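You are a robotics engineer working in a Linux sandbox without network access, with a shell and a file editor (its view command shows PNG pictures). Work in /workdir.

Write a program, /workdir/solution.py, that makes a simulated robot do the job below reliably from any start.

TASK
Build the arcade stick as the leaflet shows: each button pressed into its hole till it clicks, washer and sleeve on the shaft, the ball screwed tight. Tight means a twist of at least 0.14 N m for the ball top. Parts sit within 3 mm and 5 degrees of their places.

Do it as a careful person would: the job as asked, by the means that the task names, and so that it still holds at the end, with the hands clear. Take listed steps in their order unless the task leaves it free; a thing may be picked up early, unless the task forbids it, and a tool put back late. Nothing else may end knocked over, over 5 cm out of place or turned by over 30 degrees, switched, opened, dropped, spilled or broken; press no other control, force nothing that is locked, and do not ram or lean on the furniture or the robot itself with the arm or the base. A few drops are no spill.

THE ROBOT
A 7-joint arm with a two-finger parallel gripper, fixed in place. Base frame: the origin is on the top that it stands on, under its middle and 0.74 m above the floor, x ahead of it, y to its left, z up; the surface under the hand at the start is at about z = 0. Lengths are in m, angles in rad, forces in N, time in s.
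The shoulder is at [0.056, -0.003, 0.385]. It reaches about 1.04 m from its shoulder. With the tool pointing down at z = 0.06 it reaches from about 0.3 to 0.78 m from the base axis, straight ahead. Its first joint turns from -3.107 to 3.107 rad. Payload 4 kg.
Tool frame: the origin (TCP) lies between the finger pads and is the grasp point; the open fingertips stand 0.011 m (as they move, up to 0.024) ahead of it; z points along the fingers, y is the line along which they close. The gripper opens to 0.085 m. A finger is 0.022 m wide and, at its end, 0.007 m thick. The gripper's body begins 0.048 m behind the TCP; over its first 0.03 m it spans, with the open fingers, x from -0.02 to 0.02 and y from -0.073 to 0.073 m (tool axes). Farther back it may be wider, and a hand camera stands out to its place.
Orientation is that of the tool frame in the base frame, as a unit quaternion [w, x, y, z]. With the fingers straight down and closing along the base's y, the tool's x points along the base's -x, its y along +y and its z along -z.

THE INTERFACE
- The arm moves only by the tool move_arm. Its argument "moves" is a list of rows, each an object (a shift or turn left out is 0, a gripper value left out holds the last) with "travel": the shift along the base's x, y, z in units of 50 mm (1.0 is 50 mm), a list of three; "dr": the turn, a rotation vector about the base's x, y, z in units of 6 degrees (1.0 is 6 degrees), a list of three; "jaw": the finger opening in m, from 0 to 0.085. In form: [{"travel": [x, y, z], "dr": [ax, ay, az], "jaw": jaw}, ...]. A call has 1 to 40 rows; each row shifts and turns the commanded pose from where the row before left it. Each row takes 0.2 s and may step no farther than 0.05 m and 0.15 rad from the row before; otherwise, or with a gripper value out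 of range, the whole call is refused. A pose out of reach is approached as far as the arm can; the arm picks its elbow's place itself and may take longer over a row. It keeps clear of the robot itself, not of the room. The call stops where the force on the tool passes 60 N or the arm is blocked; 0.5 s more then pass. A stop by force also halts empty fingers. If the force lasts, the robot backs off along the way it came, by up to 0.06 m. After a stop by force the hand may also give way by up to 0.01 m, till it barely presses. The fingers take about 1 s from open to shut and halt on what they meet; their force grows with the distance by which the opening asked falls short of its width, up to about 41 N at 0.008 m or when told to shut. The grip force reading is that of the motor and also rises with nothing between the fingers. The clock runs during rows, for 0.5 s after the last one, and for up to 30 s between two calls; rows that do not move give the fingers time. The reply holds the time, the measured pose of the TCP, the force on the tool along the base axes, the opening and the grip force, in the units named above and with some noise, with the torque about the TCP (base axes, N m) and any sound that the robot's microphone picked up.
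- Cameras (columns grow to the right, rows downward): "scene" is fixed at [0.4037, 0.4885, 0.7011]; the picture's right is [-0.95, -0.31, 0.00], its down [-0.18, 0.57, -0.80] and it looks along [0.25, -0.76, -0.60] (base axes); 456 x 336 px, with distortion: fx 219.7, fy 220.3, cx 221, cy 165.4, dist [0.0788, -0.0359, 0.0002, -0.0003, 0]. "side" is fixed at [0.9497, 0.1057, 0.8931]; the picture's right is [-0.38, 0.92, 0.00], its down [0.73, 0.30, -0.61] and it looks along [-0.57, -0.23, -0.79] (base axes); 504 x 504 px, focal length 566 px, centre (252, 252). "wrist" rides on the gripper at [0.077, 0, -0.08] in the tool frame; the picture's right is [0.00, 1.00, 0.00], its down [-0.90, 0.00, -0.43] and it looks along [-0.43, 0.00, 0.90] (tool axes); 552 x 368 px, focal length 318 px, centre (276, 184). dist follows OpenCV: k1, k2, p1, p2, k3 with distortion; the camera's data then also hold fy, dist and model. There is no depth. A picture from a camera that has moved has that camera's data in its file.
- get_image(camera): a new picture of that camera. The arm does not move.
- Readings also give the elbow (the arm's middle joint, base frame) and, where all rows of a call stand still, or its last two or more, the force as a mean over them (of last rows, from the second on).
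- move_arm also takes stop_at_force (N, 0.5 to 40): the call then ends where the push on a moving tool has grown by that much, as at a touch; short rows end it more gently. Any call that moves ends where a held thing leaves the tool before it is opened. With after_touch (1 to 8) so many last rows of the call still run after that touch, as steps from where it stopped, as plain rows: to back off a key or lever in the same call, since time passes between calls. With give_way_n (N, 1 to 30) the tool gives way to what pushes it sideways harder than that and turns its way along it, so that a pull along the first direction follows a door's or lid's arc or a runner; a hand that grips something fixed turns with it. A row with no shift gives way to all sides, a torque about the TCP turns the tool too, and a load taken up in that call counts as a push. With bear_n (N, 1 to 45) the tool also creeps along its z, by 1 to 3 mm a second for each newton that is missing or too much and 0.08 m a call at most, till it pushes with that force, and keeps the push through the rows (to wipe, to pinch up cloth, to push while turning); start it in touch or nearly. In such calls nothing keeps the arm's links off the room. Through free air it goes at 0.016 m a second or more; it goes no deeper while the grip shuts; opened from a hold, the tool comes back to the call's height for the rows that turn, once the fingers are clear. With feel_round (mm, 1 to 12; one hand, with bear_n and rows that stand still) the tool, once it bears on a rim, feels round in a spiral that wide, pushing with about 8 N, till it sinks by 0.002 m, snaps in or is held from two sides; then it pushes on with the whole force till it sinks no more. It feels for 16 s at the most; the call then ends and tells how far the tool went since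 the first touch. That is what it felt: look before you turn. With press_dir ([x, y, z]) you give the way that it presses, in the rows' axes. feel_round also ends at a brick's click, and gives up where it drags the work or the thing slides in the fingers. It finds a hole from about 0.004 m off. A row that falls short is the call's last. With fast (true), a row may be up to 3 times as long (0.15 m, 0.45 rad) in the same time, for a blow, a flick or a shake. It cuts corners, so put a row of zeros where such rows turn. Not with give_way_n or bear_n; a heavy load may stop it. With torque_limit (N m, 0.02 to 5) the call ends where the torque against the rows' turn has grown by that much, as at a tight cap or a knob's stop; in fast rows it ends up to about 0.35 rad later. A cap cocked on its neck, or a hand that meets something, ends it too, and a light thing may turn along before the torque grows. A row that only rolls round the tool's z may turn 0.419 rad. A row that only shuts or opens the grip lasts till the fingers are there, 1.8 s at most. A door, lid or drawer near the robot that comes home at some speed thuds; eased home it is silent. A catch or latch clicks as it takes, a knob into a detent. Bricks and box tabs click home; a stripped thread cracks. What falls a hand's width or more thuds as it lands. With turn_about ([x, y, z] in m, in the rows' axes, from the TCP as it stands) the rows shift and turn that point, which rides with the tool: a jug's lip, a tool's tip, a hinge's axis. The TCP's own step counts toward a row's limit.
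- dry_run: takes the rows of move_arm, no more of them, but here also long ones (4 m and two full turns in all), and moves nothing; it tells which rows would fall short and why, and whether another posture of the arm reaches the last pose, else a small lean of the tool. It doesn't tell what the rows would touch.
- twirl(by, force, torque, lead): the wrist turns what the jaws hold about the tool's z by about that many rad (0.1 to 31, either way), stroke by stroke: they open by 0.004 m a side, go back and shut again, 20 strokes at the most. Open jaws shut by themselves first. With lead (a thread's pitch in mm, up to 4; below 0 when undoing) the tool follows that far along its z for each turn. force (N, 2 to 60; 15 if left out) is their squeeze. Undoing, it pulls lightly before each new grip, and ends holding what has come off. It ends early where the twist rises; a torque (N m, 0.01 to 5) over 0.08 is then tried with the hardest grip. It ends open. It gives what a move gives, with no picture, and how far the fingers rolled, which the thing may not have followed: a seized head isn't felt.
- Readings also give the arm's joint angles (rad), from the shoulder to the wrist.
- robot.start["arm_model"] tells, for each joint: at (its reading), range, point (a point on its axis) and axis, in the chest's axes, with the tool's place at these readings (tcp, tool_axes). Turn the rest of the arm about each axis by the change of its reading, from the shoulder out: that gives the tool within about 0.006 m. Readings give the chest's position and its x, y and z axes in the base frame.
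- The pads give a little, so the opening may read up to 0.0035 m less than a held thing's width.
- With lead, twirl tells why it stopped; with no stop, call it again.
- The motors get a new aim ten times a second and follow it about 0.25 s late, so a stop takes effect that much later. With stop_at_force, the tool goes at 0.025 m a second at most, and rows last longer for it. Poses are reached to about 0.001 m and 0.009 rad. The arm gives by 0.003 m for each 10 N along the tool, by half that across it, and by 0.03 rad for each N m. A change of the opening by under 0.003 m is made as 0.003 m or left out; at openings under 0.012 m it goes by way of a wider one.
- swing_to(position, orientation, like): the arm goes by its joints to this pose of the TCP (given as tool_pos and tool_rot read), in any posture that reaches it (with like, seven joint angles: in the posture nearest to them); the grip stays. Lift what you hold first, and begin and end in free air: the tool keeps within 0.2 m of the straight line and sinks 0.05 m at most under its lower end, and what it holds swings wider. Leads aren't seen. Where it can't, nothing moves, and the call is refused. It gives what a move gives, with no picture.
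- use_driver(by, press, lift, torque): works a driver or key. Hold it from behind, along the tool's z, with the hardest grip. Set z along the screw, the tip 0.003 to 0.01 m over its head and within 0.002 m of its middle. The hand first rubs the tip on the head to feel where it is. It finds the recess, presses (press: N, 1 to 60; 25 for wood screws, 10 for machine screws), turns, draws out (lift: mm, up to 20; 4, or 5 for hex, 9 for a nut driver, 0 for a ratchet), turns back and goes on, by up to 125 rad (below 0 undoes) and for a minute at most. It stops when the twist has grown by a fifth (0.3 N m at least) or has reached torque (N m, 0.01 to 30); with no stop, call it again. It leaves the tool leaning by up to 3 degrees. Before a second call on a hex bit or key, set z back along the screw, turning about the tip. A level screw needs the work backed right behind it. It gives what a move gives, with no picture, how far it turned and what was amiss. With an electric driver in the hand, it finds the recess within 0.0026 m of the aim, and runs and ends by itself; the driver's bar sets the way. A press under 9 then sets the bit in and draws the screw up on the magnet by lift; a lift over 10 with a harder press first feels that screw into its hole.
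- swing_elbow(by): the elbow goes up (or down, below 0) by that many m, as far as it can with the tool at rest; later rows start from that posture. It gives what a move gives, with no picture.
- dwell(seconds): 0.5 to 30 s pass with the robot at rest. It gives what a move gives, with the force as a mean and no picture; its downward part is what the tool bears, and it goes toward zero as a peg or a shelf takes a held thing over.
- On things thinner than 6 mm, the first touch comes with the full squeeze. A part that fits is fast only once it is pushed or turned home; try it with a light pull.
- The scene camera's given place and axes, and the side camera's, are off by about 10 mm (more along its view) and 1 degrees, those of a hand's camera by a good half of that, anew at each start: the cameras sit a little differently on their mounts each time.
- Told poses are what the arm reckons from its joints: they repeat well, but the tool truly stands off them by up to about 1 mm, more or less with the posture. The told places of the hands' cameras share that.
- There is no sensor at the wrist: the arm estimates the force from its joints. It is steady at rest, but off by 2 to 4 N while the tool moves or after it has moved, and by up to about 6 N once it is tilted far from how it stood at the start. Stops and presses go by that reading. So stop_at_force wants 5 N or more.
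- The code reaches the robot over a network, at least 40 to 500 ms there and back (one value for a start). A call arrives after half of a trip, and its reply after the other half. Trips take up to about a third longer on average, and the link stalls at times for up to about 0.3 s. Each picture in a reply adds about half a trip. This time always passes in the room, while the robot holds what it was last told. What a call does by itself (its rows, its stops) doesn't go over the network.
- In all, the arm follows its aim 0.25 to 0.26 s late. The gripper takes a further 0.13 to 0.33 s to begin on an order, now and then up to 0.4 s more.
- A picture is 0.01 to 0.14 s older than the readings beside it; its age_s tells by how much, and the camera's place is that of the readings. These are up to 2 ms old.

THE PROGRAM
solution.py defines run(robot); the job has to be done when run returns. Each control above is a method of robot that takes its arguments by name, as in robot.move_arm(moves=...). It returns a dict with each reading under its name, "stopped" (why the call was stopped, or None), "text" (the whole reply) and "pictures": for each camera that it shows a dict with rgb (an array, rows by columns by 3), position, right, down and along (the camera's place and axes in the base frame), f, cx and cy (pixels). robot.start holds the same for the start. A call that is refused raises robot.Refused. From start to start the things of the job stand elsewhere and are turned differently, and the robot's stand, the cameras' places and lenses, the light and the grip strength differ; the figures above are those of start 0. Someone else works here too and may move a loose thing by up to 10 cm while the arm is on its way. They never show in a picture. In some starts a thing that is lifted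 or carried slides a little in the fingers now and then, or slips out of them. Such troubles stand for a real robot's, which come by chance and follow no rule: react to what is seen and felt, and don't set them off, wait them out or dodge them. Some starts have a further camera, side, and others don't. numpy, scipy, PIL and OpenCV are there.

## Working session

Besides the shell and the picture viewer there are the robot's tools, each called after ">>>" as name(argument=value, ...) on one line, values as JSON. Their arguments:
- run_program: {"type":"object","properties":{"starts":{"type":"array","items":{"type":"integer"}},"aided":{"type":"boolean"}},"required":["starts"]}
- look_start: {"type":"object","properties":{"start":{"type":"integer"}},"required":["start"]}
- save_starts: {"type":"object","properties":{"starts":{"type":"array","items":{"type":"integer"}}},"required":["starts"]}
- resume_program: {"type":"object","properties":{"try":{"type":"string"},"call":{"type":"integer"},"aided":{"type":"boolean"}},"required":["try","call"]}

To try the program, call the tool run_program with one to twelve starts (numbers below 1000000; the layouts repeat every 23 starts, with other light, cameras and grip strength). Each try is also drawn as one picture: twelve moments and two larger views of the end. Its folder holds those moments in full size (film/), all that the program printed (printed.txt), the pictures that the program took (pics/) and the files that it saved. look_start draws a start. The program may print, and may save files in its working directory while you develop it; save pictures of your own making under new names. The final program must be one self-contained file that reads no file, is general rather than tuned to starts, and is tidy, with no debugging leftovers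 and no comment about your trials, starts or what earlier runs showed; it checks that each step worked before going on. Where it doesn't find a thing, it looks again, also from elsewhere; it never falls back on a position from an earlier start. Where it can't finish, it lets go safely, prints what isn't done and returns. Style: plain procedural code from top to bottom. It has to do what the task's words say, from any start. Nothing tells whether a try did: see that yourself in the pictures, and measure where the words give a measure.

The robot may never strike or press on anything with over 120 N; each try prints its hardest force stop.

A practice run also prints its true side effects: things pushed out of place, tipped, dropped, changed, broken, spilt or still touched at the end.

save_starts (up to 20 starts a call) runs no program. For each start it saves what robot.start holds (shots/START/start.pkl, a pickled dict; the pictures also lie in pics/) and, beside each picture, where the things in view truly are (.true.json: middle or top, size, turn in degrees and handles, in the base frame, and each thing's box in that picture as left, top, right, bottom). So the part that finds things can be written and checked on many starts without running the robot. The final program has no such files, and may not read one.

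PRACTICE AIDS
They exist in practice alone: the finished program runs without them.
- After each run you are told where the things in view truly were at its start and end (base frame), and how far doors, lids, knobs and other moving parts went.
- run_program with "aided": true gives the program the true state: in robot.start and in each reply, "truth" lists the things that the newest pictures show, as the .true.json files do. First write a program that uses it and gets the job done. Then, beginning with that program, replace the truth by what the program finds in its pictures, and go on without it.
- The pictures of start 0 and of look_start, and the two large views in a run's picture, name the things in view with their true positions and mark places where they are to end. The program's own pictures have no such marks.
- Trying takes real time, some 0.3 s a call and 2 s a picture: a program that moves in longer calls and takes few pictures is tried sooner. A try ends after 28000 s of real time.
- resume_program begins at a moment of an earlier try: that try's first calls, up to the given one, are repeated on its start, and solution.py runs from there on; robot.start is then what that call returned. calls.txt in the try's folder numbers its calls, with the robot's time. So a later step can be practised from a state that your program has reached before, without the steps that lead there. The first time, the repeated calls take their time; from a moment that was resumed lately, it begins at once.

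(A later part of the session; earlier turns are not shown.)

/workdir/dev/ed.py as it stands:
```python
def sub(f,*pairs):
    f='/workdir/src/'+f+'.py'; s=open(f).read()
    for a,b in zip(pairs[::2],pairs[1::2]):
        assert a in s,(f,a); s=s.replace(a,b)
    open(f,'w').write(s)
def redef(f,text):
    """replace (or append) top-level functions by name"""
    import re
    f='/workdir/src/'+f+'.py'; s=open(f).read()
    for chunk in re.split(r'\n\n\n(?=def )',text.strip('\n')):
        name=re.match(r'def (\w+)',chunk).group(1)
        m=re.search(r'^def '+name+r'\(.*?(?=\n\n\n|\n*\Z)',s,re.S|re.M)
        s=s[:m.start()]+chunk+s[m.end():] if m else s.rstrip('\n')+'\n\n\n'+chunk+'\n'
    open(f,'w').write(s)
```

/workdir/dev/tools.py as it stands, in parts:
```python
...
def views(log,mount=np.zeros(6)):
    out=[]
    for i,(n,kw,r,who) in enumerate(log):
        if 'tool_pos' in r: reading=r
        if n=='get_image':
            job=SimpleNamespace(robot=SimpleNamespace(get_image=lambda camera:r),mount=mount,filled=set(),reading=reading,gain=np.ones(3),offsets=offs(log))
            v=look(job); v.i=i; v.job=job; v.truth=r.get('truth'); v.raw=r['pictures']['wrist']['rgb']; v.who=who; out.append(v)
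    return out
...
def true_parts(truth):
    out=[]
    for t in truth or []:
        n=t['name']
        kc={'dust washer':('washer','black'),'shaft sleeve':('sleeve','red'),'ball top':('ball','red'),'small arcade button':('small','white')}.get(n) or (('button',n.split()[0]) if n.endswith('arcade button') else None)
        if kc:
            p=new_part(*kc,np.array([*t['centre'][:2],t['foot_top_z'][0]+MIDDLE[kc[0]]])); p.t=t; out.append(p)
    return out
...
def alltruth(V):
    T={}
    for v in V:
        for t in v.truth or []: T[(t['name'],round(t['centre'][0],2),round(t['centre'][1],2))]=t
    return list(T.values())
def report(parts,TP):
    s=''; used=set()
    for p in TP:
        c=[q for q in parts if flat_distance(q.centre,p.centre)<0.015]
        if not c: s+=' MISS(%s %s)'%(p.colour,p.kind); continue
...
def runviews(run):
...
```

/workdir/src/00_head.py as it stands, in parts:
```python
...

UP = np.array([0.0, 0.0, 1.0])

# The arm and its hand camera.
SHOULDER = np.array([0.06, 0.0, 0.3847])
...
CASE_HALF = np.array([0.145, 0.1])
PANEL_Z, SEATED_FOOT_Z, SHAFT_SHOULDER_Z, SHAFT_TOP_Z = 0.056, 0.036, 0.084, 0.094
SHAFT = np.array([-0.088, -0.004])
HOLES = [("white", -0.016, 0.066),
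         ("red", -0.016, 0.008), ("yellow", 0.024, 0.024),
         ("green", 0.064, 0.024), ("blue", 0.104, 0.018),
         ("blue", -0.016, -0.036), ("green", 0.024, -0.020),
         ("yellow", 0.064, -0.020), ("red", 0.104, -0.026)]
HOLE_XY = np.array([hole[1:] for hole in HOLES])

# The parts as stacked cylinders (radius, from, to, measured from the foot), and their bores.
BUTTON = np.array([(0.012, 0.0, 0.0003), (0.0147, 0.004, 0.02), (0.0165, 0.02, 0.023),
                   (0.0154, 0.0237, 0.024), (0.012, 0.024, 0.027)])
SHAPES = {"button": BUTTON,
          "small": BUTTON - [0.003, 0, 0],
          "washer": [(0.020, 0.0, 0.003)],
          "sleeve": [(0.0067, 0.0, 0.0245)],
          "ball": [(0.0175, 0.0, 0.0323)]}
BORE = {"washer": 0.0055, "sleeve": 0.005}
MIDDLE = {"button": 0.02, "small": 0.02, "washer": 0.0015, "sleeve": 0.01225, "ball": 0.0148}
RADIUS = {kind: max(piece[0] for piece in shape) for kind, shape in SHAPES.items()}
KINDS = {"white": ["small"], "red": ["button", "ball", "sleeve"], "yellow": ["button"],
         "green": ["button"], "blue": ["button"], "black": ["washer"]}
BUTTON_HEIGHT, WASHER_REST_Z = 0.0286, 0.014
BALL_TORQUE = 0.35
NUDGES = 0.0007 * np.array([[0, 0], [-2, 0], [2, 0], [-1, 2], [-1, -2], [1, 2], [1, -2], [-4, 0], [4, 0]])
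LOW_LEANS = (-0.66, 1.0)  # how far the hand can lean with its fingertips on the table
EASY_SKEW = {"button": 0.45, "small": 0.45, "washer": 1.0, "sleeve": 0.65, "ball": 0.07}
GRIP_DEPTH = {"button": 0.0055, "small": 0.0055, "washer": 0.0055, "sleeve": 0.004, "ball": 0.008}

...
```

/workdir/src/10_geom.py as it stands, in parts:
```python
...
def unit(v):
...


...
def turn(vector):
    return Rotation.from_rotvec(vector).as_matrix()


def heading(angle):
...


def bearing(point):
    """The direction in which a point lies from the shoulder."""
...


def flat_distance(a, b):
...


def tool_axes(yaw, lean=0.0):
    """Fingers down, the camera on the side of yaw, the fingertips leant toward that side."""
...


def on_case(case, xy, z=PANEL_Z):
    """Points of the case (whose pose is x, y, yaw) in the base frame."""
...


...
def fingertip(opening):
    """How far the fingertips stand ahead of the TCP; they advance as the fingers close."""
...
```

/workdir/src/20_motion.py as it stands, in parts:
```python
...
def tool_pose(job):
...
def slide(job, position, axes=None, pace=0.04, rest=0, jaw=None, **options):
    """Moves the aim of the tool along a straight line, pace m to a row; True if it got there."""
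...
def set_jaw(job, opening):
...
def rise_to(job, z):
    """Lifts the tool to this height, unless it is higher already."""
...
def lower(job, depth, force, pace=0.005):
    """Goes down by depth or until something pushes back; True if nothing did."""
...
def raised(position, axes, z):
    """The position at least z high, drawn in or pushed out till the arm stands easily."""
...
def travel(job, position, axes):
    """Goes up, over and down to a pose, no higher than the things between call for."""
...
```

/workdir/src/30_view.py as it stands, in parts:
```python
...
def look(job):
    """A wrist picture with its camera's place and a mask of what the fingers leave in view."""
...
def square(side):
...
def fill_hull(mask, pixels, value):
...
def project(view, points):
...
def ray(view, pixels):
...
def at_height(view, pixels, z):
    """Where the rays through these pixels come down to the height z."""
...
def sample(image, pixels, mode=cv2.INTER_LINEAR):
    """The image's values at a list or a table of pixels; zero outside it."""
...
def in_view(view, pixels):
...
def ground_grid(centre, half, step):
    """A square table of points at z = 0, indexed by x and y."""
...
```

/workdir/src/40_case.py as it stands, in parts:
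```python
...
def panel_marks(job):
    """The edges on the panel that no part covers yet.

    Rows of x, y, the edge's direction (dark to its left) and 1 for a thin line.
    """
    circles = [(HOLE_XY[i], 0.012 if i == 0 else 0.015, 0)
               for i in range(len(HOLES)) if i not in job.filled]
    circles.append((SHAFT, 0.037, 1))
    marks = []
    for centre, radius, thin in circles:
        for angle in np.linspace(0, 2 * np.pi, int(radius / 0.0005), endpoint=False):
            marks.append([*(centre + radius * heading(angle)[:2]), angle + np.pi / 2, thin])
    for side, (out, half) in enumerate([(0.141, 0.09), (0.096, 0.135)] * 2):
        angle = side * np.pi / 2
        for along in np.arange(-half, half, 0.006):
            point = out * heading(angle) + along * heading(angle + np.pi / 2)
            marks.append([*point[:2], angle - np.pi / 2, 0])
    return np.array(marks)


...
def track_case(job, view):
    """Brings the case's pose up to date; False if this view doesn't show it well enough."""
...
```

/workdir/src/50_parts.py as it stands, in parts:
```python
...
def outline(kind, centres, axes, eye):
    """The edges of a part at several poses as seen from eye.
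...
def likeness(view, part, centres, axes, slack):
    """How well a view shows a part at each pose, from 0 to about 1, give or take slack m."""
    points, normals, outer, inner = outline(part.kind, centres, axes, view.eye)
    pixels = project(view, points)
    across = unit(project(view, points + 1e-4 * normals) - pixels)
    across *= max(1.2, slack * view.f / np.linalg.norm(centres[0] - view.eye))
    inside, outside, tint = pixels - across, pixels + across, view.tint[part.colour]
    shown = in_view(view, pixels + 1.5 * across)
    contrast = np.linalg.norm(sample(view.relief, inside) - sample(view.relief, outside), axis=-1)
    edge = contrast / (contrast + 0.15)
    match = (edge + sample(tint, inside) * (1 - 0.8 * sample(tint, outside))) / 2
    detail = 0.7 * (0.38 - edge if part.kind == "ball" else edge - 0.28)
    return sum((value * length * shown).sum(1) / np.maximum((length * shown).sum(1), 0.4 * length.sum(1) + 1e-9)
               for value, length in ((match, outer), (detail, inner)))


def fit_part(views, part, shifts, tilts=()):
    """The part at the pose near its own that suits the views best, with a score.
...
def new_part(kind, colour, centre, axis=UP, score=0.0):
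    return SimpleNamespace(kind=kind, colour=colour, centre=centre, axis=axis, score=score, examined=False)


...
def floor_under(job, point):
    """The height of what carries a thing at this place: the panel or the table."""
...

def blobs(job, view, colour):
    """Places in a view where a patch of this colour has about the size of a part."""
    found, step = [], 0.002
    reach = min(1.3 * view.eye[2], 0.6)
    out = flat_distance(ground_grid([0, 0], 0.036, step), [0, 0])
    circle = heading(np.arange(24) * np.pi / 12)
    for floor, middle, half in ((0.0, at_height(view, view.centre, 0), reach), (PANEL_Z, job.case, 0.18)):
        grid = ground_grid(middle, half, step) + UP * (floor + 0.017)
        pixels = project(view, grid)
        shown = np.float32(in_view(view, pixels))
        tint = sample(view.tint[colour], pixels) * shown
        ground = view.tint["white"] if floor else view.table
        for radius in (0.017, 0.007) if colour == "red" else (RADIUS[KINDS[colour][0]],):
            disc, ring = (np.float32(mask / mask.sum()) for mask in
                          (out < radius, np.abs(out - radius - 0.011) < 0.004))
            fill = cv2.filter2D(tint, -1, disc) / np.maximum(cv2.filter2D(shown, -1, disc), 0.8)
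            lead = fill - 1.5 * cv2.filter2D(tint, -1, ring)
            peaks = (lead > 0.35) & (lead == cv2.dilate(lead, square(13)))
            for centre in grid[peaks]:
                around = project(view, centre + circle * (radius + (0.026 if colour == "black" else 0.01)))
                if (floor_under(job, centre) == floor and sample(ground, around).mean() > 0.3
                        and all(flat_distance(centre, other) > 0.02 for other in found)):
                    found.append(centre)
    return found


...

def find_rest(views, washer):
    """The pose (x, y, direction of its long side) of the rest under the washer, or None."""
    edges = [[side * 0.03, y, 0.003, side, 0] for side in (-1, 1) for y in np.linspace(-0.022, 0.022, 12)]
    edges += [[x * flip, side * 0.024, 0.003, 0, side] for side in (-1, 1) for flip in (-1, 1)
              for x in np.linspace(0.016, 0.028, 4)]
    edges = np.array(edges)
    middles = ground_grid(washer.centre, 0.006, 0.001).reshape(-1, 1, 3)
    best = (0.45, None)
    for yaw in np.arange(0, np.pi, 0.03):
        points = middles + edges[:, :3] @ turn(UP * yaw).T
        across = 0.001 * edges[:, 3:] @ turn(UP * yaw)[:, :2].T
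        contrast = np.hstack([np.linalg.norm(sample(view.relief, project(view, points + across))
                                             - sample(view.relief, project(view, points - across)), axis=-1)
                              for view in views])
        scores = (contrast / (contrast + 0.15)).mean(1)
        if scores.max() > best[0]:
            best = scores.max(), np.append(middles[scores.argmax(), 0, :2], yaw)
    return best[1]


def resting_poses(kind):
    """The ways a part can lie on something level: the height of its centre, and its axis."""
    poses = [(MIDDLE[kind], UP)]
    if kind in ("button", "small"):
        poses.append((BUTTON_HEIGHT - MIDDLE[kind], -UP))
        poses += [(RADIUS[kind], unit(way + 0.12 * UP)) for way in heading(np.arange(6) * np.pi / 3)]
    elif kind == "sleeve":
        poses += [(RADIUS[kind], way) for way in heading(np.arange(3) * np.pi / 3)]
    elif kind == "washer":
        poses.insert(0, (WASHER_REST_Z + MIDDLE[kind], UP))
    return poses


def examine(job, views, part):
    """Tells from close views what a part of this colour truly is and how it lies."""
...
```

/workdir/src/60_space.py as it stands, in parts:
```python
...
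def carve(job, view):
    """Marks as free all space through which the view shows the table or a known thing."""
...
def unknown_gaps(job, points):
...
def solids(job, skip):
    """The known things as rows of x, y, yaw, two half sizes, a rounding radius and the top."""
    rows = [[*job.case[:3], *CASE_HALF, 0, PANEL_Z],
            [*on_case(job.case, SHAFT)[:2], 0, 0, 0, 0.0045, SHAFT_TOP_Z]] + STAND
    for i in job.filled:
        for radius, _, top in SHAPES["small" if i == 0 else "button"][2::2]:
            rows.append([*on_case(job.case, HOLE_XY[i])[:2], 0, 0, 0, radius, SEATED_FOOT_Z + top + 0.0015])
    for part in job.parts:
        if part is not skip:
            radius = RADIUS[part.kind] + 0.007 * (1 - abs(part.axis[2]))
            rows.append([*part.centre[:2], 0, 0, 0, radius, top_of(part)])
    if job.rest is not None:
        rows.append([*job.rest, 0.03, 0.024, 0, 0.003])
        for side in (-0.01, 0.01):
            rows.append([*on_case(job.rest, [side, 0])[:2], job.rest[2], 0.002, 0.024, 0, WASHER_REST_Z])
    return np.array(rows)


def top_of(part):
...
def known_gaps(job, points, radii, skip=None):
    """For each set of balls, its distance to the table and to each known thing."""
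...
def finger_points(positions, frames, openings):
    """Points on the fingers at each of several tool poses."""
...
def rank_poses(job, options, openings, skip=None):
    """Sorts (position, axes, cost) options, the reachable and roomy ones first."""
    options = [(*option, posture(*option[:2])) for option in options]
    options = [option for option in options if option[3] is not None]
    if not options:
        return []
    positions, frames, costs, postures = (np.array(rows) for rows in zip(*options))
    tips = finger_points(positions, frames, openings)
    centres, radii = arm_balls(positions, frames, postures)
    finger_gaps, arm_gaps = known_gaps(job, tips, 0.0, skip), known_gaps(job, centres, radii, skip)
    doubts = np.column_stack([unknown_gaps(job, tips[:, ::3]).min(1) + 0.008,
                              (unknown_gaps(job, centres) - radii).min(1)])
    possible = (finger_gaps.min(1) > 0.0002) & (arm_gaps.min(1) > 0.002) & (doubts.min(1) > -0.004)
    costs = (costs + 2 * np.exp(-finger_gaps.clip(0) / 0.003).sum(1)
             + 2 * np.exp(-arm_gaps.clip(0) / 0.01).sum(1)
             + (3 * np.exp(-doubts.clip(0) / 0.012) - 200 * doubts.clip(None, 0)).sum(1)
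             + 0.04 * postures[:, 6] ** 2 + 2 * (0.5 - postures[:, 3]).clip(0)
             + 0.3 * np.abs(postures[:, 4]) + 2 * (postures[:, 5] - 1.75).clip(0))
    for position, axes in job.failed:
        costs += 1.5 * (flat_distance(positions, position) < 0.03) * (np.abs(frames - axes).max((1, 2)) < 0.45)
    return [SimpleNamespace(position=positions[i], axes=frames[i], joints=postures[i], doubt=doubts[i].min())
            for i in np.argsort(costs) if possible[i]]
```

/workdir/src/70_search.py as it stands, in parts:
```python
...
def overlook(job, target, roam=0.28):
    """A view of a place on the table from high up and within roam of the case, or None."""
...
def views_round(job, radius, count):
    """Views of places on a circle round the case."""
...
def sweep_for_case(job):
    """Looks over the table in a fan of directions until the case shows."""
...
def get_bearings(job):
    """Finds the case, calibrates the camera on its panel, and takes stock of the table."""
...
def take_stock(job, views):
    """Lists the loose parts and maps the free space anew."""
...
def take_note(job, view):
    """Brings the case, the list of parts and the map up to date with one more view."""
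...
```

View /workdir/view/a.png

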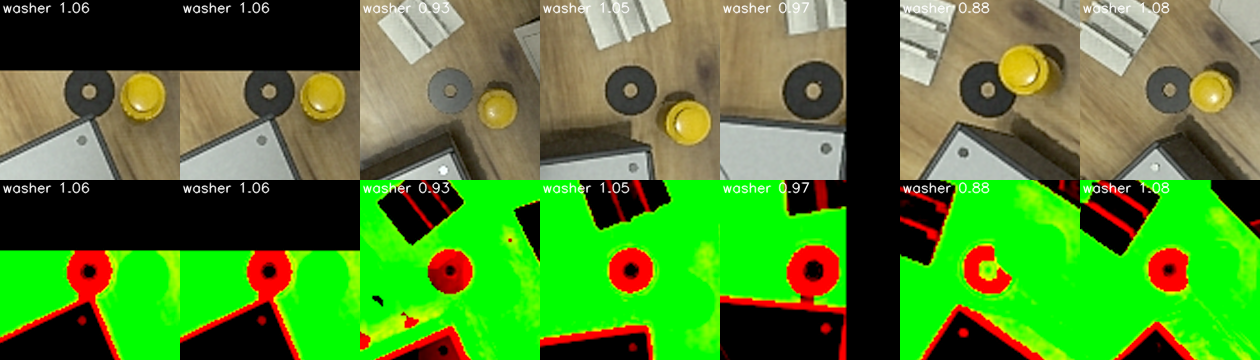

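```bash
cd /workdir; cp -r src /workdir/dev/src_v1; cd dev; python - <<'EOF'
from ed import *
import re
sub('00_head','''PANEL_Z, SEATED_FOOT_Z, SHAFT_SHOULDER_Z, SHAFT_TOP_Z = 0.056, 0.036, 0.084, 0.094
''','''PANEL_Z, SHAFT_TOP_Z = 0.056, 0.094
SEAT_Z = {"button": 0.036, "small": 0.036, "washer": 0.056, "sleeve": 0.059, "ball": 0.084}
''','''BUTTON_HEIGHT, WASHER_REST_Z = 0.0286, 0.014
''','''HEIGHT = {"button": 0.0286, "small": 0.0286, "washer": 0.003, "sleeve": 0.0245, "ball": 0.0323}
WASHER_REST_Z = 0.014
''','''GRIP_DEPTH =''','''RIGHTS_ITSELF = {"button": 0.35, "small": 0.3, "washer": 0.8, "sleeve": 0.12, "ball": 0.15}
GRIP_DEPTH =''')
sub('60_space','SEATED_FOOT_Z','SEAT_Z["button"]')
s=open('../src/50_parts.py').read()
s=s[:s.index('def blobs(')]+'''def cover(mask, view, part, scale):
    """Blanks a part's outline, enlarged by scale, in a mask."""
    edge = outline(part.kind, part.centre[None], part.axis[None], view.eye)[0][0]
    fill_hull(mask, project(view, part.centre + scale * (edge - part.centre)), 0)


def seated(job, step):
    """The part of one of the leaflet's steps as it sits when it is home."""
    kind, colour, *place = STEPS[step]
    return new_part(kind, colour, on_case(job.case, place, SEAT_Z[kind] + MIDDLE[kind]))


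def loose_tint(job, view, colour):
    """Where a view shows this colour, but for the holes and the parts that are home."""
    tint = view.tint[colour].copy()
    for step in range(len(STEPS)):
        part = seated(job, step)
        if (step < job.done and part.colour == colour) or (colour == "black" and step < len(HOLE_XY)):
            cover(tint, view, part, 1.15)
    return tint


def blobs(job, view, colour):
    """Places in a view where a patch of this colour has about the size of a part."""
    found, step = [], 0.002
    out = flat_distance(ground_grid([0, 0], 0.036, step), [0, 0])
    circle = heading(np.arange(24) * np.pi / 12)
    loose = loose_tint(job, view, colour)
    floors = [(0.0, view.table, at_height(view, view.centre, 0), min(1.3 * view.eye[2], 0.6))]
    if colour != "white":
        floors.append((PANEL_Z, view.tint["white"], job.case, 0.18))
    for floor, ground, middle, half in floors:
        grid = ground_grid(middle, half, step) + UP * (floor + 0.017)
        pixels = project(view, grid)
        shown = np.float32(in_view(view, pixels))
        tint = sample(loose, pixels) * shown
        for radius in (0.017, 0.007) if colour == "red" else (RADIUS[KINDS[colour][0]],):
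            disc, ring = (np.float32(mask / mask.sum()) for mask in
                          (out < radius, np.abs(out - radius - 0.011) < 0.004))
            fill = cv2.filter2D(tint, -1, disc) / np.maximum(cv2.filter2D(shown, -1, disc), 0.8)
            lead = fill - 1.5 * cv2.filter2D(tint, -1, ring)
            peaks = (lead > 0.35) & (lead == cv2.dilate(lead, square(13)))
            for centre in grid[peaks]:
                around = project(view, centre + circle * (radius + (0.026 if colour == "black" else 0.01)))
                if (floor_under(job, centre) == floor and sample(ground, around).mean() > 0.3
                        and all(flat_distance(centre, other) > 0.02 for other in found)):
                    found.append(centre)
    return found


def resting_poses(kind):
    """The ways a part can lie on something level: the height of its centre, and its axis."""
    poses = [(MIDDLE[kind], UP)]
    if kind in ("button", "small"):
        poses.append((HEIGHT[kind] - MIDDLE[kind], -UP))
        poses += [(RADIUS[kind], unit(way + rise * UP))
                  for rise in (0.12, -0.53) for way in heading(np.arange(6) * np.pi / 3)]
    elif kind == "sleeve":
        poses += [(RADIUS[kind], way) for way in heading(np.arange(3) * np.pi / 3)]
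    elif kind == "washer":
        poses.insert(0, (WASHER_REST_Z + MIDDLE[kind], UP))
    return poses


def spot_parts(job, views):
    """All loose parts that these views show, each fitted as standing upright."""
    parts = []
    for colour, kinds in KINDS.items():
        tried = []
        uprights = [(kind, height) for kind in kinds for height, axis in resting_poses(kind) if axis is UP]
        for centre in [centre for view in views for centre in blobs(job, view, colour)]:
            if any(flat_distance(centre, other) < 0.009 for other in tried):
                continue
            tried.append(centre)
            fits = []
            for kind, height in uprights:
                part = new_part(kind, colour, np.append(centre[:2], floor_under(job, centre) + height))
                showing = [view for view in views if in_view(view, project(view, part.centre[None]))[0]]
                showing.sort(key=lambda view: -likeness(view, part, part.centre[None], UP[None], 0.004)[0])
                if showing:
                    fits.append(fit_part(showing[:3], part, 0.003 * LEVEL))
            parts += sorted(fits, key=lambda part: part.score)[-1:]
    kept = []
    for part in sorted(parts, key=lambda part: -part.score):
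        plain = part.colour in ("white", "black")
        alone = all(flat_distance(part.centre, other.centre) > (0.035 if plain and other.kind == "washer" else 0.02)
                    for other in kept)
        if alone and part.score > (0.53 if plain else 0.45) - 0.12 * (part.colour == job.fallen):
            kept.append(part)
    return kept


'''+s[s.index('def find_rest('):s.index('def resting_poses(')]+'''def examine(job, view, part):
    """Tells from a close view what a part of this colour truly is and how it lies."""
    pixel, floor = project(view, part.centre), floor_under(job, part.centre)
    guesses = []
    for kind in KINDS[part.colour]:
        for seat in [seated(job, step) for step in range(job.done, len(STEPS)) if STEPS[step][0] == kind]:
            if flat_distance(at_height(view, pixel, seat.centre[2]), seat.centre) < 0.012:
                guesses.append((0.08, kind, seat.centre + 0.001 * UP, UP, 0.0005))
        for rank, (height, axis) in enumerate(resting_poses(kind)):
            guesses.append((-0.04 * (rank > 0), kind, at_height(view, pixel, floor + height), axis, 0.004))
    fits = []
    for bonus, kind, centre, axis, play in sorted(guesses, key=lambda guess: -guess[0]):
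        if bonus < 0 and max(merit for merit, _ in fits) > 0.85:
            break
        spins = [0.4 * np.cross(UP, axis)] if abs(axis[2]) < 0.9 else []
        fit = fit_part([view], new_part(kind, part.colour, centre, axis), play * LEVEL, spins)
        fit.score = max(fit.score, fit_part([view], fit, [*0.0007 * LEVEL, 0.002 * ray(view, pixel)]).score)
        fits.append((fit.score + bonus * (bonus < 0 or flat_distance(fit.centre, centre) < 0.002), fit))
    fits.sort(key=lambda fit: -fit[0])
    if 0.45 < fits[0][0] < 0.75:  # it may be leaning on something
        for _, fit in fits[:3]:
            across = unit(np.cross(fit.axis, ray(view, pixel)))
            fit = fit_part([view], fit, [*0.002 * LEVEL, 0.006 * ray(view, pixel)],
                           [0.3 * across, 0.3 * np.cross(across, fit.axis)])
            fits.append((fit.score - 0.12 - (fit.centre[2] < floor), fit))
    return max(fits, key=lambda fit: fit[0])[1]


def find_bore(view, ball):
    """The direction in which the ball's threaded hole faces, or None if the view doesn't show it."""
    count = np.arange(4000)
    rise = 1 - (count + 0.5) / 2000
    ways = heading(2.39996 * count) * np.sqrt(1 - rise[:, None] ** 2) + UP * rise[:, None]
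    ways = ways[ways @ unit(view.eye - ball.centre) > 0.5]
    side = unit(np.cross(ways, UP))
    ring = heading(np.arange(12) * np.pi / 6) @ np.stack([side, np.cross(ways, side), ways], 1)
    inside, outside = (project(view, ball.centre + MIDDLE["ball"] * ways[:, None] + radius * ring)
                       for radius in (0.002, 0.0055))
    red = view.rgb[..., 0].copy()
    ratio = (sample(red, inside).mean(1) + 5) / (sample(red, outside).min(1) + 5) + ~in_view(view, outside).all(1)
    print("bore", ratio.min().round(2), ways[ratio.argmin()].round(2))  #D
    return ways[ratio.argmin()] if ratio.min() < 0.7 else None
'''
s=s.replace('''    shown = in_view(view, pixels + 1.5 * across)
''','''    shown = in_view(view, pixels + 1.5 * across)
    if abs(centres[0, 2] - PANEL_Z - 0.004) < 0.008:  # what is sunk in a hole doesn't show
        shown &= points[..., 2] > PANEL_Z - 0.003
''').replace("axis=axis, score=score, examined=False)","axis=axis, score=score)")
open('../src/50_parts.py','w').write(s)

s=open('../src/00_head.py').read()
s=s[:s.index('SHAFT = np')]+'''SHAFT = np.array([-0.088, -0.004])
STEPS = [("small", "white", -0.016, 0.066),
         ("button", "red", -0.016, 0.008), ("button", "yellow", 0.024, 0.024),
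         ("button", "green", 0.064, 0.024), ("button", "blue", 0.104, 0.018),
         ("button", "blue", -0.016, -0.036), ("button", "green", 0.024, -0.020),
         ("button", "yellow", 0.064, -0.020), ("button", "red", 0.104, -0.026),
         ("washer", "black", *SHAFT), ("sleeve", "red", *SHAFT), ("ball", "red", *SHAFT)]
HOLE_XY = np.array([step[2:] for step in STEPS[:9]])
'''+s[s.index('\n# The parts as stacked'):]
s=s.replace('UP = np.array([0.0, 0.0, 1.0])\n','UP = np.array([0.0, 0.0, 1.0])\nLEVEL = np.eye(3)[:2]\n')
open('../src/00_head.py','w').write(s)
sub('40_case','''    circles = [(HOLE_XY[i], 0.012 if i == 0 else 0.015, 0)
               for i in range(len(HOLES)) if i not in job.filled]
''','''    circles = [(HOLE_XY[i], RADIUS[STEPS[i][0]] - 0.0015, 0) for i in range(job.done, len(HOLE_XY))]
''')
sub('60_space','''    for i in job.filled:
        for radius, _, top in SHAPES["small" if i == 0 else "button"][2::2]:
            rows.append([*on_case(job.case, HOLE_XY[i])[:2], 0, 0, 0, radius, SEAT_Z["button"] + top + 0.0015])
''','''    for kind, _, *place in STEPS[:job.done]:
        for radius, _, top in SHAPES[kind][2::2]:
            rows.append([*on_case(job.case, place)[:2], 0, 0, 0, radius, SEAT_Z[kind] + top + 0.001])
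''','''    return [SimpleNamespace(position=positions[i], axes=frames[i], joints=postures[i], doubt=doubts[i].min())
''','''    return [SimpleNamespace(position=positions[i], axes=frames[i], width=openings[0], doubt=doubts[i].min())
''')
EOF
cat > ../src/80_handle.py <<'EOF'


# ---------------------------------------------------------------- the part in the hand

def skew(axis):
    """How far the hand must lean to set upright a part that has this axis in the tool frame."""
    return np.arctan2(axis[0], -axis[2])


def held_axis(part, axes):
    """A part's axis in the tool frame once the pads have squared it up.

    The washer and the sleeve are alike either way up.
    """
    axis = part.axis @ axes
    if part.kind != "ball":
        axis = unit(axis * ([1, 0, 1] if abs(axis[1]) < 0.7 else [0, 1, 0]))
    return -axis if part.kind in BORE and axis[2] > 0 else axis


def is_handy(kind, axis):
    """Whether a part with this axis in the tool frame can be fitted without a new grip."""
    return abs(axis[1]) < 0.05 and abs(skew(axis)) <= EASY_SKEW[kind]


def parking_lean(kind, axis):
    """The hand's lean for putting a part down: upright if it can be, else on its side."""
    if abs(axis[1]) > 0.7:
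        return 0.0
    lean = np.clip(skew(axis), *LOW_LEANS)
    if abs(skew(axis) - lean) <= RIGHTS_ITSELF[kind]:
        return lean
    return np.clip(skew(axis) - np.copysign(1.45, skew(axis)), *LOW_LEANS)


def still_held(job):
    """Whether the fingers still have the part between them."""
    if job.held and abs(job.reading["gripper_width"] - job.held.width) > 0.004:
        print("LOST", job.held.kind, job.reading["gripper_width"])  #D
        if job.held.kind == "ball":
            job.ball_axis, job.ball_sure = UP, False
        job.held, job.stale, job.fallen = None, True, job.held.colour
    return job.held is not None


def held_part(job):
    """The part in the hand, in the base frame."""
    position, axes = tool_pose(job)
    return new_part(job.held.kind, job.held.colour, position + axes @ job.held.centre, axes @ job.held.axis)


def check_hold(job, view):
    """Measures how the part sits in the fingers and hides it from the rest of the view.

    False if it has slid since it was last measured.
    """
    position, axes = tool_pose(job)
    expected = held_part(job)
    steady = fit_part([view], expected, axes.T[:2] * [[0.0015], [0.001]])
    free = fit_part([view], steady, axes.T * [[0.004], [0.0005], [0.004]],
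                    [0.15 * np.cross(axes[:, 1], expected.axis)])
    print("hold", (job.held.centre * 1000).round(1), *[(((p.centre - position) @ axes * 1000).round(1).tolist(), round(float(skew(p.axis @ axes)), 2), round(float(p.score), 2)) for p in (steady, free)])  #D
    shifted = steady.score > 0.6 and abs((steady.centre - expected.centre) @ axes[:, 0]) > 0.003
    apart = np.linalg.norm(free.centre - expected.centre) > 0.006 or free.axis @ expected.axis < np.cos(0.14)
    slid = shifted or (apart and free.score > max(0.7, steady.score + 0.12))
    part = free if slid else steady if steady.score > 0.6 else expected
    job.held.centre = (part.centre - position) @ axes
    if part.kind != "ball":
        job.held.axis = part.axis @ axes
    cover(view.clear, view, part, 1.1)
    return not slid


# ---------------------------------------------------------------- picking up and putting down

def first_reachable(job, poses, height):
    """Travels to height over the first of these poses that the arm can get down to."""
    for pose in poses[:12]:
        holding = job.held is not None
        if travel(job, raised(pose.position, pose.axes, pose.position[2] + height), pose.axes):
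            return pose
        if holding and not still_held(job):
            break
    return None


def grasps(job, part, crosswise=False):
    """The tool poses from which a part can be gripped, the best first.

    One that lies where its sides can't be reached is taken crosswise, to be moved into the open.
    """
    kind, upright = part.kind, abs(part.axis[2]) > 0.98
    width, middle = 2 * RADIUS[kind], part.centre
    yaws = np.arctan2(part.axis[1], part.axis[0]) + np.array([0, np.pi])
    if upright or (crosswise and kind == "ball"):
        yaws = bearing(middle) + np.arange(36) * np.pi / 18
    elif crosswise:
        width, yaws = HEIGHT[kind], yaws + np.pi / 2
        middle = middle + (width / 2 - MIDDLE[kind]) * part.axis
    headroom = max(middle[2] - floor_under(job, middle) - 0.001, 0)
    options = []
    for lean in np.arange(-8, 12) / 10:
        slope = abs(np.sin(lean))
        from_corner = min(0.011 - 0.005 * slope, (headroom + 0.0005) / max(slope, 1e-3))
        dip = GRIP_DEPTH[kind] * np.cos(lean) + from_corner * slope
        grip = np.array([np.sign(lean) * (from_corner - 0.011), 0, fingertip(width) - GRIP_DEPTH[kind]])
        grip[2] += max(dip - headroom, 0) / np.cos(lean)
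        for yaw in yaws:
            axes = tool_axes(yaw, lean)
            axis = held_axis(part, axes)
            parked = tool_axes(0.0, parking_lean(kind, axis)) @ axis
            options.append((middle - axes @ grip, axes, 0.6 * lean ** 2 + 1.5 * np.arccos(-axis[2].clip(-1, 1))
                            + (not is_handy(kind, axis)) + 2 * (parked[2] < 0.9)))
    poses = rank_poses(job, options, [width, width + 0.012], part)
    return poses if poses or upright or crosswise else grasps(job, part, True)


def safe_grasps(job, part):
    """Grasps that keep to space seen to be free, with more looks from above if there are none."""
    outward = unit((part.centre - on_case(job.case, [0, 0])) * [1, 1, 0])
    for angle, offset in ((0, 0.0), (0, 0.1), (1.8, 0.12), (-1.8, 0.12)):
        poses = grasps(job, part)
        if poses and poses[0].doubt > 0.008:
            return poses
        view = overlook(job, part.centre + offset * turn(UP * angle) @ outward, 0.36)
        if view is not None:
            carve(job, view)
            shown = [other for other in spot_parts(job, [view]) if other.colour == part.colour]
            if (offset == 0 and in_view(view, project(view, part.centre + 0.02 * heading(np.arange(6.0)))).all()
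                    and not any(flat_distance(other.centre, part.centre) < 0.02 for other in shown)):
                return []
    return grasps(job, part)


def replace_part(job, old, new):
    job.parts = [part for part in job.parts if part is not old] + ([new] if new else [])


def look_closely(job, part):
    """Looks at a part from where the hand is; gives it as it now lies, or None if it isn't there."""
    view = look(job)
    take_note(job, view)
    near = [other for other in job.parts
            if other.colour == part.colour and flat_distance(other.centre, part.centre) < 0.025]
    if not near:
        return None
    listed = min(near, key=lambda other: flat_distance(other.centre, part.centre))
    seen = examine(job, view, listed)
    print("seen", seen.colour, seen.kind, seen.centre.round(4), seen.axis.round(2), round(seen.score, 2))  #D
    replace_part(job, listed, seen if seen.score > 0.62 else None)
    if seen.score <= 0.62:
        return None
    if seen.kind == "washer" and 0.01 < seen.centre[2] < 0.02:
        rest = find_rest([view], seen)
        job.rest = job.rest if rest is None else rest
    if seen.kind == "ball" and not is_at_its_place(job, seen):
        on_flat = seen.centre
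        seen.centre = at_height(view, project(view, on_flat), on_flat[2] + RADIUS["ball"] - MIDDLE["ball"])
        bore = find_bore(view, seen)
        if bore is not None:
            job.ball_axis, job.ball_sure = -bore, True
        seen.axis = job.ball_axis
        if seen.axis[2] > 0.92:
            seen.centre, seen.axis = on_flat, UP
    return seen


def is_at_its_place(job, part):
    """Whether this is the part of the step at hand and sits in or on its place, if not yet home."""
    seat = seated(job, job.done)
    return ((part.kind, part.colour) == (seat.kind, seat.colour) and part.axis[2] > 0.98
            and flat_distance(part.centre, seat.centre) < 0.003 and abs(part.centre[2] - seat.centre[2]) < 0.008)


def look_round_ball(job, ball):
    """Looks at the ball from all sides until its hole shows; gives it as it was last seen."""
    for yaw in bearing(ball.centre) + np.array([-2.3, -0.8, 0.8, 2.3]):
        if ball is None or job.ball_sure:
            break
        frames = [(tool_axes(yaw + off, lean), lean + abs(off)) for off in (-0.3, 0, 0.3) for lean in (-0.6, -0.3, 0)]
        options = [(ball.centre - 0.07 * axes[:, 2], axes, cost) for axes, cost in frames]
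        if first_reachable(job, rank_poses(job, options, [0.085], ball), 0.01):
            ball = look_closely(job, ball)
    return ball


def approach(job, part, kind):
    """Brings the open hand to 4 cm over a grasp, looking twice on the way.

    Gives the part as last seen and the grasp, or None if the part has moved or isn't to be had.
    """
    set_jaw(job, 0.085)
    poses, circled = safe_grasps(job, part), False
    for _ in range(4):
        pose = first_reachable(job, poses, 0.085)
        if pose is None:
            replace_part(job, part, None)
            return None
        print("grasp", np.round(job.reading["joint angles"], 2), "lean", round(skew(UP @ pose.axes), 2), "doubt", round(pose.doubt, 3), pose.width)  #D
        part = look_closely(job, part)
        if part and part.kind == kind == "ball" and not circled and not is_at_its_place(job, part):
            part, circled = look_round_ball(job, part), True
        if part is None or part.kind != kind or is_at_its_place(job, part):
            return None
        poses = grasps(job, part)
        same = [pose for pose in poses[:8] if np.abs(pose.axes - job.aim_axes).max() < 0.1
                and flat_distance(pose.position, job.aim) < 0.03]
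        if same:
            if not slide(job, same[0].position + UP * 0.04, same[0].axes, pace=0.005, stop_at_force=12):
                return None
            seen = look_closely(job, part)
            if (seen is None or seen.kind != kind or seen.axis @ part.axis < (-1 if kind in BORE else 0.9)
                    or np.linalg.norm(seen.centre - part.centre) > 0.006):
                return None
            same[0].position += seen.centre - part.centre
            return seen, same[0]
    return None


def pick_up(job, part, kind):
    """Grips and lifts a listed part if it proves to be of this kind."""
    plan = approach(job, part, kind)
    if plan is None:
        return
    part, grasp = plan
    goal = job.aim + grasp.position - tool_pose(job)[0]
    slide(job, goal + UP * 0.035, jaw=grasp.width + 0.012, rest=3)
    lower(job, job.aim[2] - goal[2], 9)
    if job.aim[2] < goal[2] + 0.003:
        set_jaw(job, 0)
        position, axes = tool_pose(job)
        job.held = new_part(kind, part.colour, (part.centre - position) @ axes, held_axis(part, axes))
        job.held.centre[1], job.held.width = (part.centre - grasp.position) @ axes[:, 1], grasp.width
        if still_held(job):
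            replace_part(job, part, None)
        else:
            set_jaw(job, grasp.width + 0.012)
    slide(job, goal + UP * 0.05, pace=0.015)
    if not still_held(job):
        job.failed.append((goal, job.aim_axes))


def placings(job, spots, lean):
    """Tool poses at this lean that put the held part's centre on one of these (place, cost) spots."""
    options = []
    for yaw in bearing(spots[0][0]) + np.arange(36) * np.pi / 18:
        axes = tool_axes(yaw, lean)
        options += [(place - axes @ job.held.centre, axes, cost) for place, cost in spots]
    return rank_poses(job, options, [job.held.width, job.held.width + 0.006])


def let_go(job):
    if job.held:
        set_jaw(job, job.held.width + 0.006)
        job.held = None
        slide(job, job.aim + UP * 0.04, pace=0.015)


def free_spots(job):
    """Roomy places on the table beside the case, within easy reach."""
    points = job.cells[::6, ::6].reshape(-1, 1, 3)
    off_reach = np.abs(flat_distance(points[:, 0], SHOULDER) - 0.5)
    near = (flat_distance(points[:, 0], job.case) < 0.32) & (off_reach < 0.18)
    points, known = points[near], known_gaps(job, points[near], 0.0)
    gaps = np.minimum(known[:, 1:].min(1), unknown_gaps(job, points)[:, 0])
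    costs = 30 * (0.08 - gaps).clip(0) + 5 * known[:, 1] + 5 * off_reach[near] + flat_distance(points[:, 0], job.aim)
    spots = []
    for i in np.argsort(costs):
        if len(spots) < 8 and gaps[i] > 0.03 and all(flat_distance(points[i, 0], s[0]) > 0.05 for s in spots):
            spots.append((points[i, 0], costs[i]))
    return spots


def set_down(job):
    """Puts the held part on the table, as upright as can be; False if it has to stay in the hand."""
    kind, lean = job.held.kind, parking_lean(job.held.kind, job.held.axis)
    axes = tool_axes(0.0, lean)
    tips = finger_points(-(axes @ job.held.centre)[None], axes[None], [job.held.width])
    under = top_of(new_part(kind, job.held.colour, np.zeros(3), -axes @ job.held.axis))
    height = max(under, -tips[..., 2].min())
    spots = [(place + UP * (height + 0.003), cost) for place, cost in free_spots(job)]
    if not spots or first_reachable(job, placings(job, spots, lean), 0.04) is None or not still_held(job):
        return not still_held(job)
    print("park", kind, "lean", round(lean, 2), (axes @ job.held.axis).round(2), job.aim.round(3))  #D
    check_hold(job, look(job))
    if lower(job, held_part(job).centre[2] - height - 0.006, 9):
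        lower(job, 0.011, 6, pace=0.001)
    if still_held(job):
        job.parts.append(held_part(job))
        job.parts[-1].score, job.tried = 1.5, []
        if kind == "ball":
            job.ball_axis = job.parts[-1].axis
        let_go(job)
    return True


def likeliest(job, kind, colour):
    """The listed part most worth a try for one of this kind and colour, or None."""
    def merit(part):
        tries = sum(flat_distance(part.centre, place) < 0.02 for place in job.tried)
        return part.score + 0.5 - 0.3 * tries if part.kind == kind else 1.2 - 0.6 * part.score - tries

    return max((part for part in job.parts if part.colour == colour and merit(part) > 0.4), key=merit, default=None)
EOF
cat > ../src/90_build.py <<'EOF'


# ---------------------------------------------------------------- building

def foot_of(part):
    return part.centre - MIDDLE[part.kind] * part.axis


def line_up(job, place, entry_z, depths):
    """Brings the held part's foot just over a place on the case.

    Gives the height to which the foot can be taken from there, or None.
    """
    for attempt in range(4):
        if not still_held(job):
            return None
        middle = MIDDLE[job.held.kind]
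        spots = [(on_case(job.case, place, entry_z - depth + middle), 200 * (depths[0] - depth)) for depth in depths]
        poses = placings(job, spots, skew(job.held.axis))
        pose = first_reachable(job, poses, 0.12 - entry_z + depths[0] + 0.06 * attempt)
        if pose is None or not still_held(job):
            print("NOTE no placing", len(poses))  #D
            return None
        end_z = (pose.position + pose.axes @ job.held.centre)[2] - middle
        for gap_left in (0.01, 0.003):
            view = look(job)
            if not check_hold(job, view):
                print("NOTE slid")  #D
                return None
            if not track_case(job, view) or flat_distance(on_case(job.case, place), spots[0][0]) > 0.01:
                print("case lost or moved", job.case.round(4))  #D
                break
            shift = on_case(job.case, place, entry_z + gap_left) - foot_of(held_part(job))
            print("case", job.case.round(4), "shift", (shift * 1000).round(1))  #D
            if not slide(job, job.aim + shift, pace=0.005, stop_at_force=12) or not still_held(job):
                break
        else:
            return end_z
    job.stale = True
    return None


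def push_in(job, entry_z, end_z):
    """Takes the held part's foot down past entry_z to end_z; False if it won't go.

    Where it catches, a button is tried a little to each side; the other parts feel their way on.
    """
    over, sides = job.aim, unit(job.aim_axes.T[:2] * [1, 1, 0])
    on_shaft = entry_z > PANEL_Z
    for nudge in NUDGES[:3] if on_shaft else NUDGES:
        if nudge.any() and on_shaft:
            job.reading = job.robot.move_arm(moves=[{}] * 3, bear_n=8, feel_round=5, press_dir=[0, 0, -1])
            job.aim, job.aim_axes = tool_pose(job)
        elif nudge.any():
            slide(job, over + nudge @ sides, pace=0.003)
        lower(job, foot_of(held_part(job))[2] - end_z, 7, pace=0.0012)
        if not still_held(job):
            return False
        z = foot_of(held_part(job))[2]
        print("pushed to", round(z, 4), "of", round(end_z, 4), job.reading["contact_force"])  #D
        if z < end_z + min(0.5 * (entry_z - end_z), 0.006 if on_shaft else 0.002):
            return True
        print("NOTE caught", job.held.kind, round(z, 4))  #D
    if job.held.kind == "ball":  # its hole may not be underneath: look for it, else turn it over
        job.held.axis, job.ball_sure = job.held.axis * (1 if job.ball_sure else -1), False
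    return False


def bring_to_place(job, entry_z, depths):
    """Gets the step's part into its place on the case, where it may still be in the hand.

    A part that lies badly in the fingers or won't go in is put down and gripped afresh.
    """
    kind, colour, *place = STEPS[job.done]
    radii = [0.3, 0.45, 0.18, 0.6]
    job.tried = []
    for _ in range(50):
        if still_held(job):
            if is_handy(kind, job.held.axis):
                end_z = line_up(job, place, entry_z, depths)
                if end_z is not None and push_in(job, entry_z, end_z):
                    return True
                rise_to(job, 0.15)
            if still_held(job) and not set_down(job):
                return False
        elif job.stale:
            search(job, 0.3)
        elif any(is_at_its_place(job, part) for part in job.parts):
            job.parts = [part for part in job.parts if not is_at_its_place(job, part)]
            return True
        elif likeliest(job, kind, colour):
            part = likeliest(job, kind, colour)
            job.tried.append(part.centre)
            pick_up(job, part, kind)
        elif radii:
            search(job, radii.pop(0))
        else:
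            break
    return False


def level_hand(job):
    """The tool's axes with the lean taken out."""
    return tool_axes(np.arctan2(job.aim_axes[1, 0], job.aim_axes[0, 0]))


def press_on(job, force):
    """Presses on the step's part with shut fingers; gives how far it stands above its seat."""
    kind, _, *place = STEPS[job.done]
    home = on_case(job.case, place, SEAT_Z[kind] + HEIGHT[kind] + fingertip(0))
    slide(job, np.append(home[:2], max(home[2] + 0.025, job.aim[2])), level_hand(job))
    set_jaw(job, 0)
    if lower(job, job.aim[2] - home[2] - 0.012, 8):
        lower(job, 0.014 + force / 2400, force, pace=0.001)
    return tool_pose(job)[0][2] - home[2]


def fit_button(job):
    """Sets a button into its hole and presses it till it clicks."""
    if not bring_to_place(job, PANEL_Z, (0.012, 0.009, 0.006)):
        return None
    let_go(job)
    for force in (22, 36):
        proud = press_on(job, force)
        clicked = "snap" in job.reading["text"] or "click" in job.reading["text"]
        print("pressed", job.done, round(proud, 4), clicked)  #D
        slide(job, job.aim + UP * 0.03, pace=0.015)
        if abs(proud) < 0.0025 and (clicked or force > 30):
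            return True
    return False


def slip_on_shaft(job):
    """Takes the washer or the sleeve down the shaft, lets it go and looks whether it is home."""
    kind = STEPS[job.done][0]
    drops = np.array([0, 0.004, 0.008, 0.012]) + 0.006 * (kind == "washer")
    if not bring_to_place(job, SHAFT_TOP_Z, SHAFT_TOP_Z - SEAT_Z[kind] - drops):
        return None
    let_go(job)
    rise_to(job, 0.135)
    set_jaw(job, 0.085)
    view = look(job)
    track_case(job, view)
    seen = fit_part([view], seated(job, job.done), 0.001 * LEVEL)
    print("on shaft", kind, round(seen.score, 2), ((seen.centre - seated(job, job.done).centre) * 1000).round(1))  #D
    return seen.score > 0.55 and is_at_its_place(job, seen)


def screw_on_ball(job):
    """Sets the ball on the stud and turns it until it is tight."""
    if not bring_to_place(job, SHAFT_TOP_Z, (0.005,)):
        return None
    lowest = seated(job, job.done).centre + UP * (fingertip(2 * RADIUS["ball"]) - GRIP_DEPTH["ball"])
    if not job.held:
        slide(job, lowest + UP * 0.06, level_hand(job), jaw=0.05)
        lower(job, 0.056, 9)
    job.held, height = None, job.aim[2]
    for _ in range(10):
        job.reading = job.robot.twirl(by=2 * np.pi, force=20, torque=BALL_TORQUE, lead=1.0)
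        stop = job.reading["stopped"]
        job.aim, job.aim_axes = tool_pose(job)
        print("twirl", stop, job.aim.round(4))  #D
        if stop:
            break
        height = max(height - 0.001, lowest[2])
        if abs(job.aim[2] - height) > 0.001:
            slide(job, np.append(job.aim[:2], height))
    set_jaw(job, 0.06)
    rise_to(job, 0.17)
    proud = press_on(job, 6)
    print("ball proud", round(proud, 4))  #D
    rise_to(job, 0.17)
    return "torque asked for" in (stop or "") and abs(proud) < 0.0025


def build(job):
    """Takes the leaflet's steps in their order, each up to four times, as far as they succeed."""
    failures = 0
    while job.done < len(STEPS) and failures < 4:
        kind, colour, _, _ = STEPS[job.done]
        print("STEP", job.done, kind, colour, job.reading["time"])  #D
        if kind in BORE:
            outcome = slip_on_shaft(job)
        elif kind == "ball":
            outcome = screw_on_ball(job)
        else:
            outcome = fit_button(job)
        if outcome is None:
            break
        if outcome:
            job.done, job.fallen, failures = job.done + 1, None, 0
        else:
            print("NOTE step failed")  #D
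            job.stale, job.fallen, failures = True, colour, failures + 1


def withdraw(job):
    """Puts down whatever is still in the hand and takes the hand clear."""
    if still_held(job) and not set_down(job):
        lower(job, job.aim[2], 6)
        let_go(job)
    rise_to(job, 0.25)


def run(robot):
    job = SimpleNamespace(
        robot=robot, reading=robot.start, done=0, case=None, parts=[], rest=None, held=None,
        mount=np.zeros(6), offsets=[], gain=np.ones(3), free=None, room=None,
        stale=False, fallen=None, tried=[], failed=[], ball_axis=UP, ball_sure=True)
    job.aim, job.aim_axes = tool_pose(job)
    try:
        if get_bearings(job):
            build(job)
    except robot.Refused as refusal:
        print(f"The robot refused a move: {refusal}")
    withdraw(job)
    left = [f"{colour} {kind.replace('small', 'button')}" for kind, colour, _, _ in STEPS[job.done:]]
    print("Not done: " + ", ".join(left) if left else "The arcade stick is built.")
EOF
python - <<'EOF'
from ed import *
redef('70_search','''
def search(job, radius):
    """Looks the whole table over again, beginning where the hand is."""
    rise_to(job, 0.15)
    set_jaw(job, 0.085)
    views = [look(job), overlook(job, job.case)]
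    if (views[1] is not None and track_case(job, views[1])) or sweep_for_case(job):
        take_stock(job, [view for view in views if view is not None] + views_round(job, radius, 7))
    job.stale, job.tried = False, []
''')
s=open('tools.py').read().replace('filled=set()','done=0,fallen=None,ball_axis=UP,ball_sure=True,failed=[]'); open('tools.py','w').write(s)
EOF
cat > t.py <<'EOF'
from tools import *
for run in ('016_start1','015_start9','015_start10','015_start11','015_start13','014_start4','014_start7','014_start14','014_start5','015_start16'):
  log,get=runviews(run)
  for i in range(30,len(log)-1):
    if log[i][0]=='get_image' and 'red ball' in log[i+1][2].get('said',''):
        v=get(i); P=[p for p in true_parts(v.truth) if p.kind=='ball']
        if P and np.linalg.norm(P[0].centre-v.eye)<.25 and P[0].centre[2]<.05:
            p=P[0]; p.centre=np.array(p.t['centre']); s=examine(v.job,v,p); print(run,i,s.kind,round(s.score,2),p.t['tilt'],round(-np.cos(np.radians(p.t['tilt'])),2),end=' '); s.centre=at_height(v,project(v,s.centre),.0175); find_bore(v,s)
log,get=runviews('016_start13'); V=[get(i) for i in range(603,623) if log[i][0]=='get_image']; job=V[0].job; take_stock(job,V); print(report(job.parts,true_parts(alltruth(V))))
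for p in job.parts:
    if p.kind=='washer': t=time.time(); print(p.centre,len(grasps(job,p)),time.time()-t)
EOF
python t.py
```

```text
016_start1 32 ball 0.91 0 -1.0 bore 0.97 [0.03 0.37 0.93]
016_start1 35 ball 0.84 0 -1.0 bore 0.98 [-0.12  0.46  0.88]
016_start1 54 ball 0.96 0 -1.0 bore 1.02 [-0.56  0.05  0.83]
016_start1 57 ball 0.85 0 -1.0 bore 1.05 [-0.5  -0.04  0.86]
016_start1 88 ball 0.91 100 0.17 bore 1.1 [-0.77 -0.15  0.62]
016_start1 91 ball 0.81 100 0.17 bore 1.09 [0.19 0.95 0.26]
016_start1 123 ball 0.89 122 0.53 bore 0.58 [ 0.77 -0.16  0.62]
016_start1 126 ball 0.78 122 0.53 bore 0.38 [ 0.8  -0.19  0.57]
016_start1 158 ball 0.92 122 0.53 bore 0.41 [ 0.72 -0.32  0.61]
016_start1 161 ball 0.82 122 0.53 bore 0.3 [ 0.76 -0.29  0.58]
015_start9 403 ball 0.95 0 -1.0 bore 1.01 [-0.15  0.5   0.85]
015_start9 451 ball 0.95 0 -1.0 bore 1.01 [-0.05  0.45  0.89]
015_start9 484 ball 0.96 0 -1.0 bore 1.01 [-0.11  0.6   0.79]
015_start9 517 ball 0.93 0 -1.0 bore 1.01 [-0.16  0.57  0.81]
015_start9 568 ball 0.94 0 -1.0 bore 1.02 [-0.42  0.44  0.79]
015_start10 79 ball 0.92 0 -1.0 bore 0.99 [ 0.22 -0.63  0.74]
015_start10 486 ball 0.91 0 -1.0 bore 1.03 [-0.33  0.64  0.7 ]
015_start10 489 ball 0.79 0 -1.0 bore 0.98 [ 0.02 -0.55  0.84]
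015_start11 513 ball 0.87 0 -1.0 bore 1.02 [0.5  0.54 0.68]
015_start11 516 ball 0.8 0 -1.0 bore 1.01 [0.53 0.09 0.85]
015_start13 375 ball 0.93 0 -1.0 bore 1.03 [ 0.49 -0.16  0.86]
015_start13 490 ball 0.91 0 -1.0 bore 1.0 [ 0.42 -0.52  0.74]
015_start13 493 ball 0.8 0 -1.0 bore 0.97 [ 0.81 -0.58  0.04]
014_start4 790 ball 0.83 0 -1.0 bore 0.95 [0.37 0.01 0.93]
014_start4 793 ball 0.76 0 -1.0 bore 1.0 [ 0.15 -0.07  0.99]
014_start7 419 ball 0.96 0 -1.0 bore 1.0 [0.15 0.33 0.93]
014_start7 560 ball 0.99 0 -1.0 bore 1.02 [0.03 0.52 0.86]
014_start7 563 ball 0.9 0 -1.0 bore 1.04 [0.51 0.45 0.73]
014_start14 103 ball 0.99 0 -1.0 bore 1.04 [ 0.13 -0.64  0.76]
014_start14 380 ball 1.02 0 -1.0 bore 1.02 [ 0.04 -0.37  0.93]
014_start14 414 ball 1.02 0 -1.0 bore 1.04 [ 0.02 -0.55  0.84]
014_start14 561 ball 1.02 0 -1.0 bore 1.02 [ 0.04 -0.37  0.93]
014_start14 564 ball 0.95 0 -1.0 bore 1.04 [ 0.1  -0.55  0.83]
014_start5 513 ball 0.91 0 -1.0 bore 1.06 [-0.55  0.28  0.79]
014_start5 520 ball 0.91 0 -1.0 bore 1.05 [-0.48  0.39  0.78]
014_start5 523 ball 0.87 0 -1.0 bore 1.05 [0.73 0.28 0.62]
015_start16 363 ball 0.89 0 -1.0 bore 1.05 [ 0.21 -0.96  0.19]
015_start16 388 ball 0.9 0 -1.0 bore 1.05 [-0.53  0.39  0.76]
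015_start16 518 ball 0.91 0 -1.0 bore 1.03 [ 0.57 -0.07  0.82]
015_start16 521 ball 0.83 0 -1.0 bore 1.02 [0.39 0.36 0.85]
 bwa:103 rsl:82 rbu:93 ybu:99 gbu:100 bbu:105 bbu:106 gbu:100 ybu:100 rbu:100 wsm:103 MISS(red ball)  FALSE wsm:81 bwa:77 rsl:70 wsm:68 wsm:62 wsm:60 bwa:59 wsm:58 wsm:58 bwa:57 wsm:57 bwa:54 wsm:53
[ 0.71   -0.3702  0.0015] 2 0.2253713607788086
[ 0.5011 -0.4663  0.0155] 4 0.20622968673706055
[ 0.1564 -0.313   0.0155] 3 0.17273187637329102
[ 0.4161 -0.4622  0.0015] 1 0.23572468757629395
[ 0.1273 -0.3663  0.0155] 0 0.1992325782775879
```

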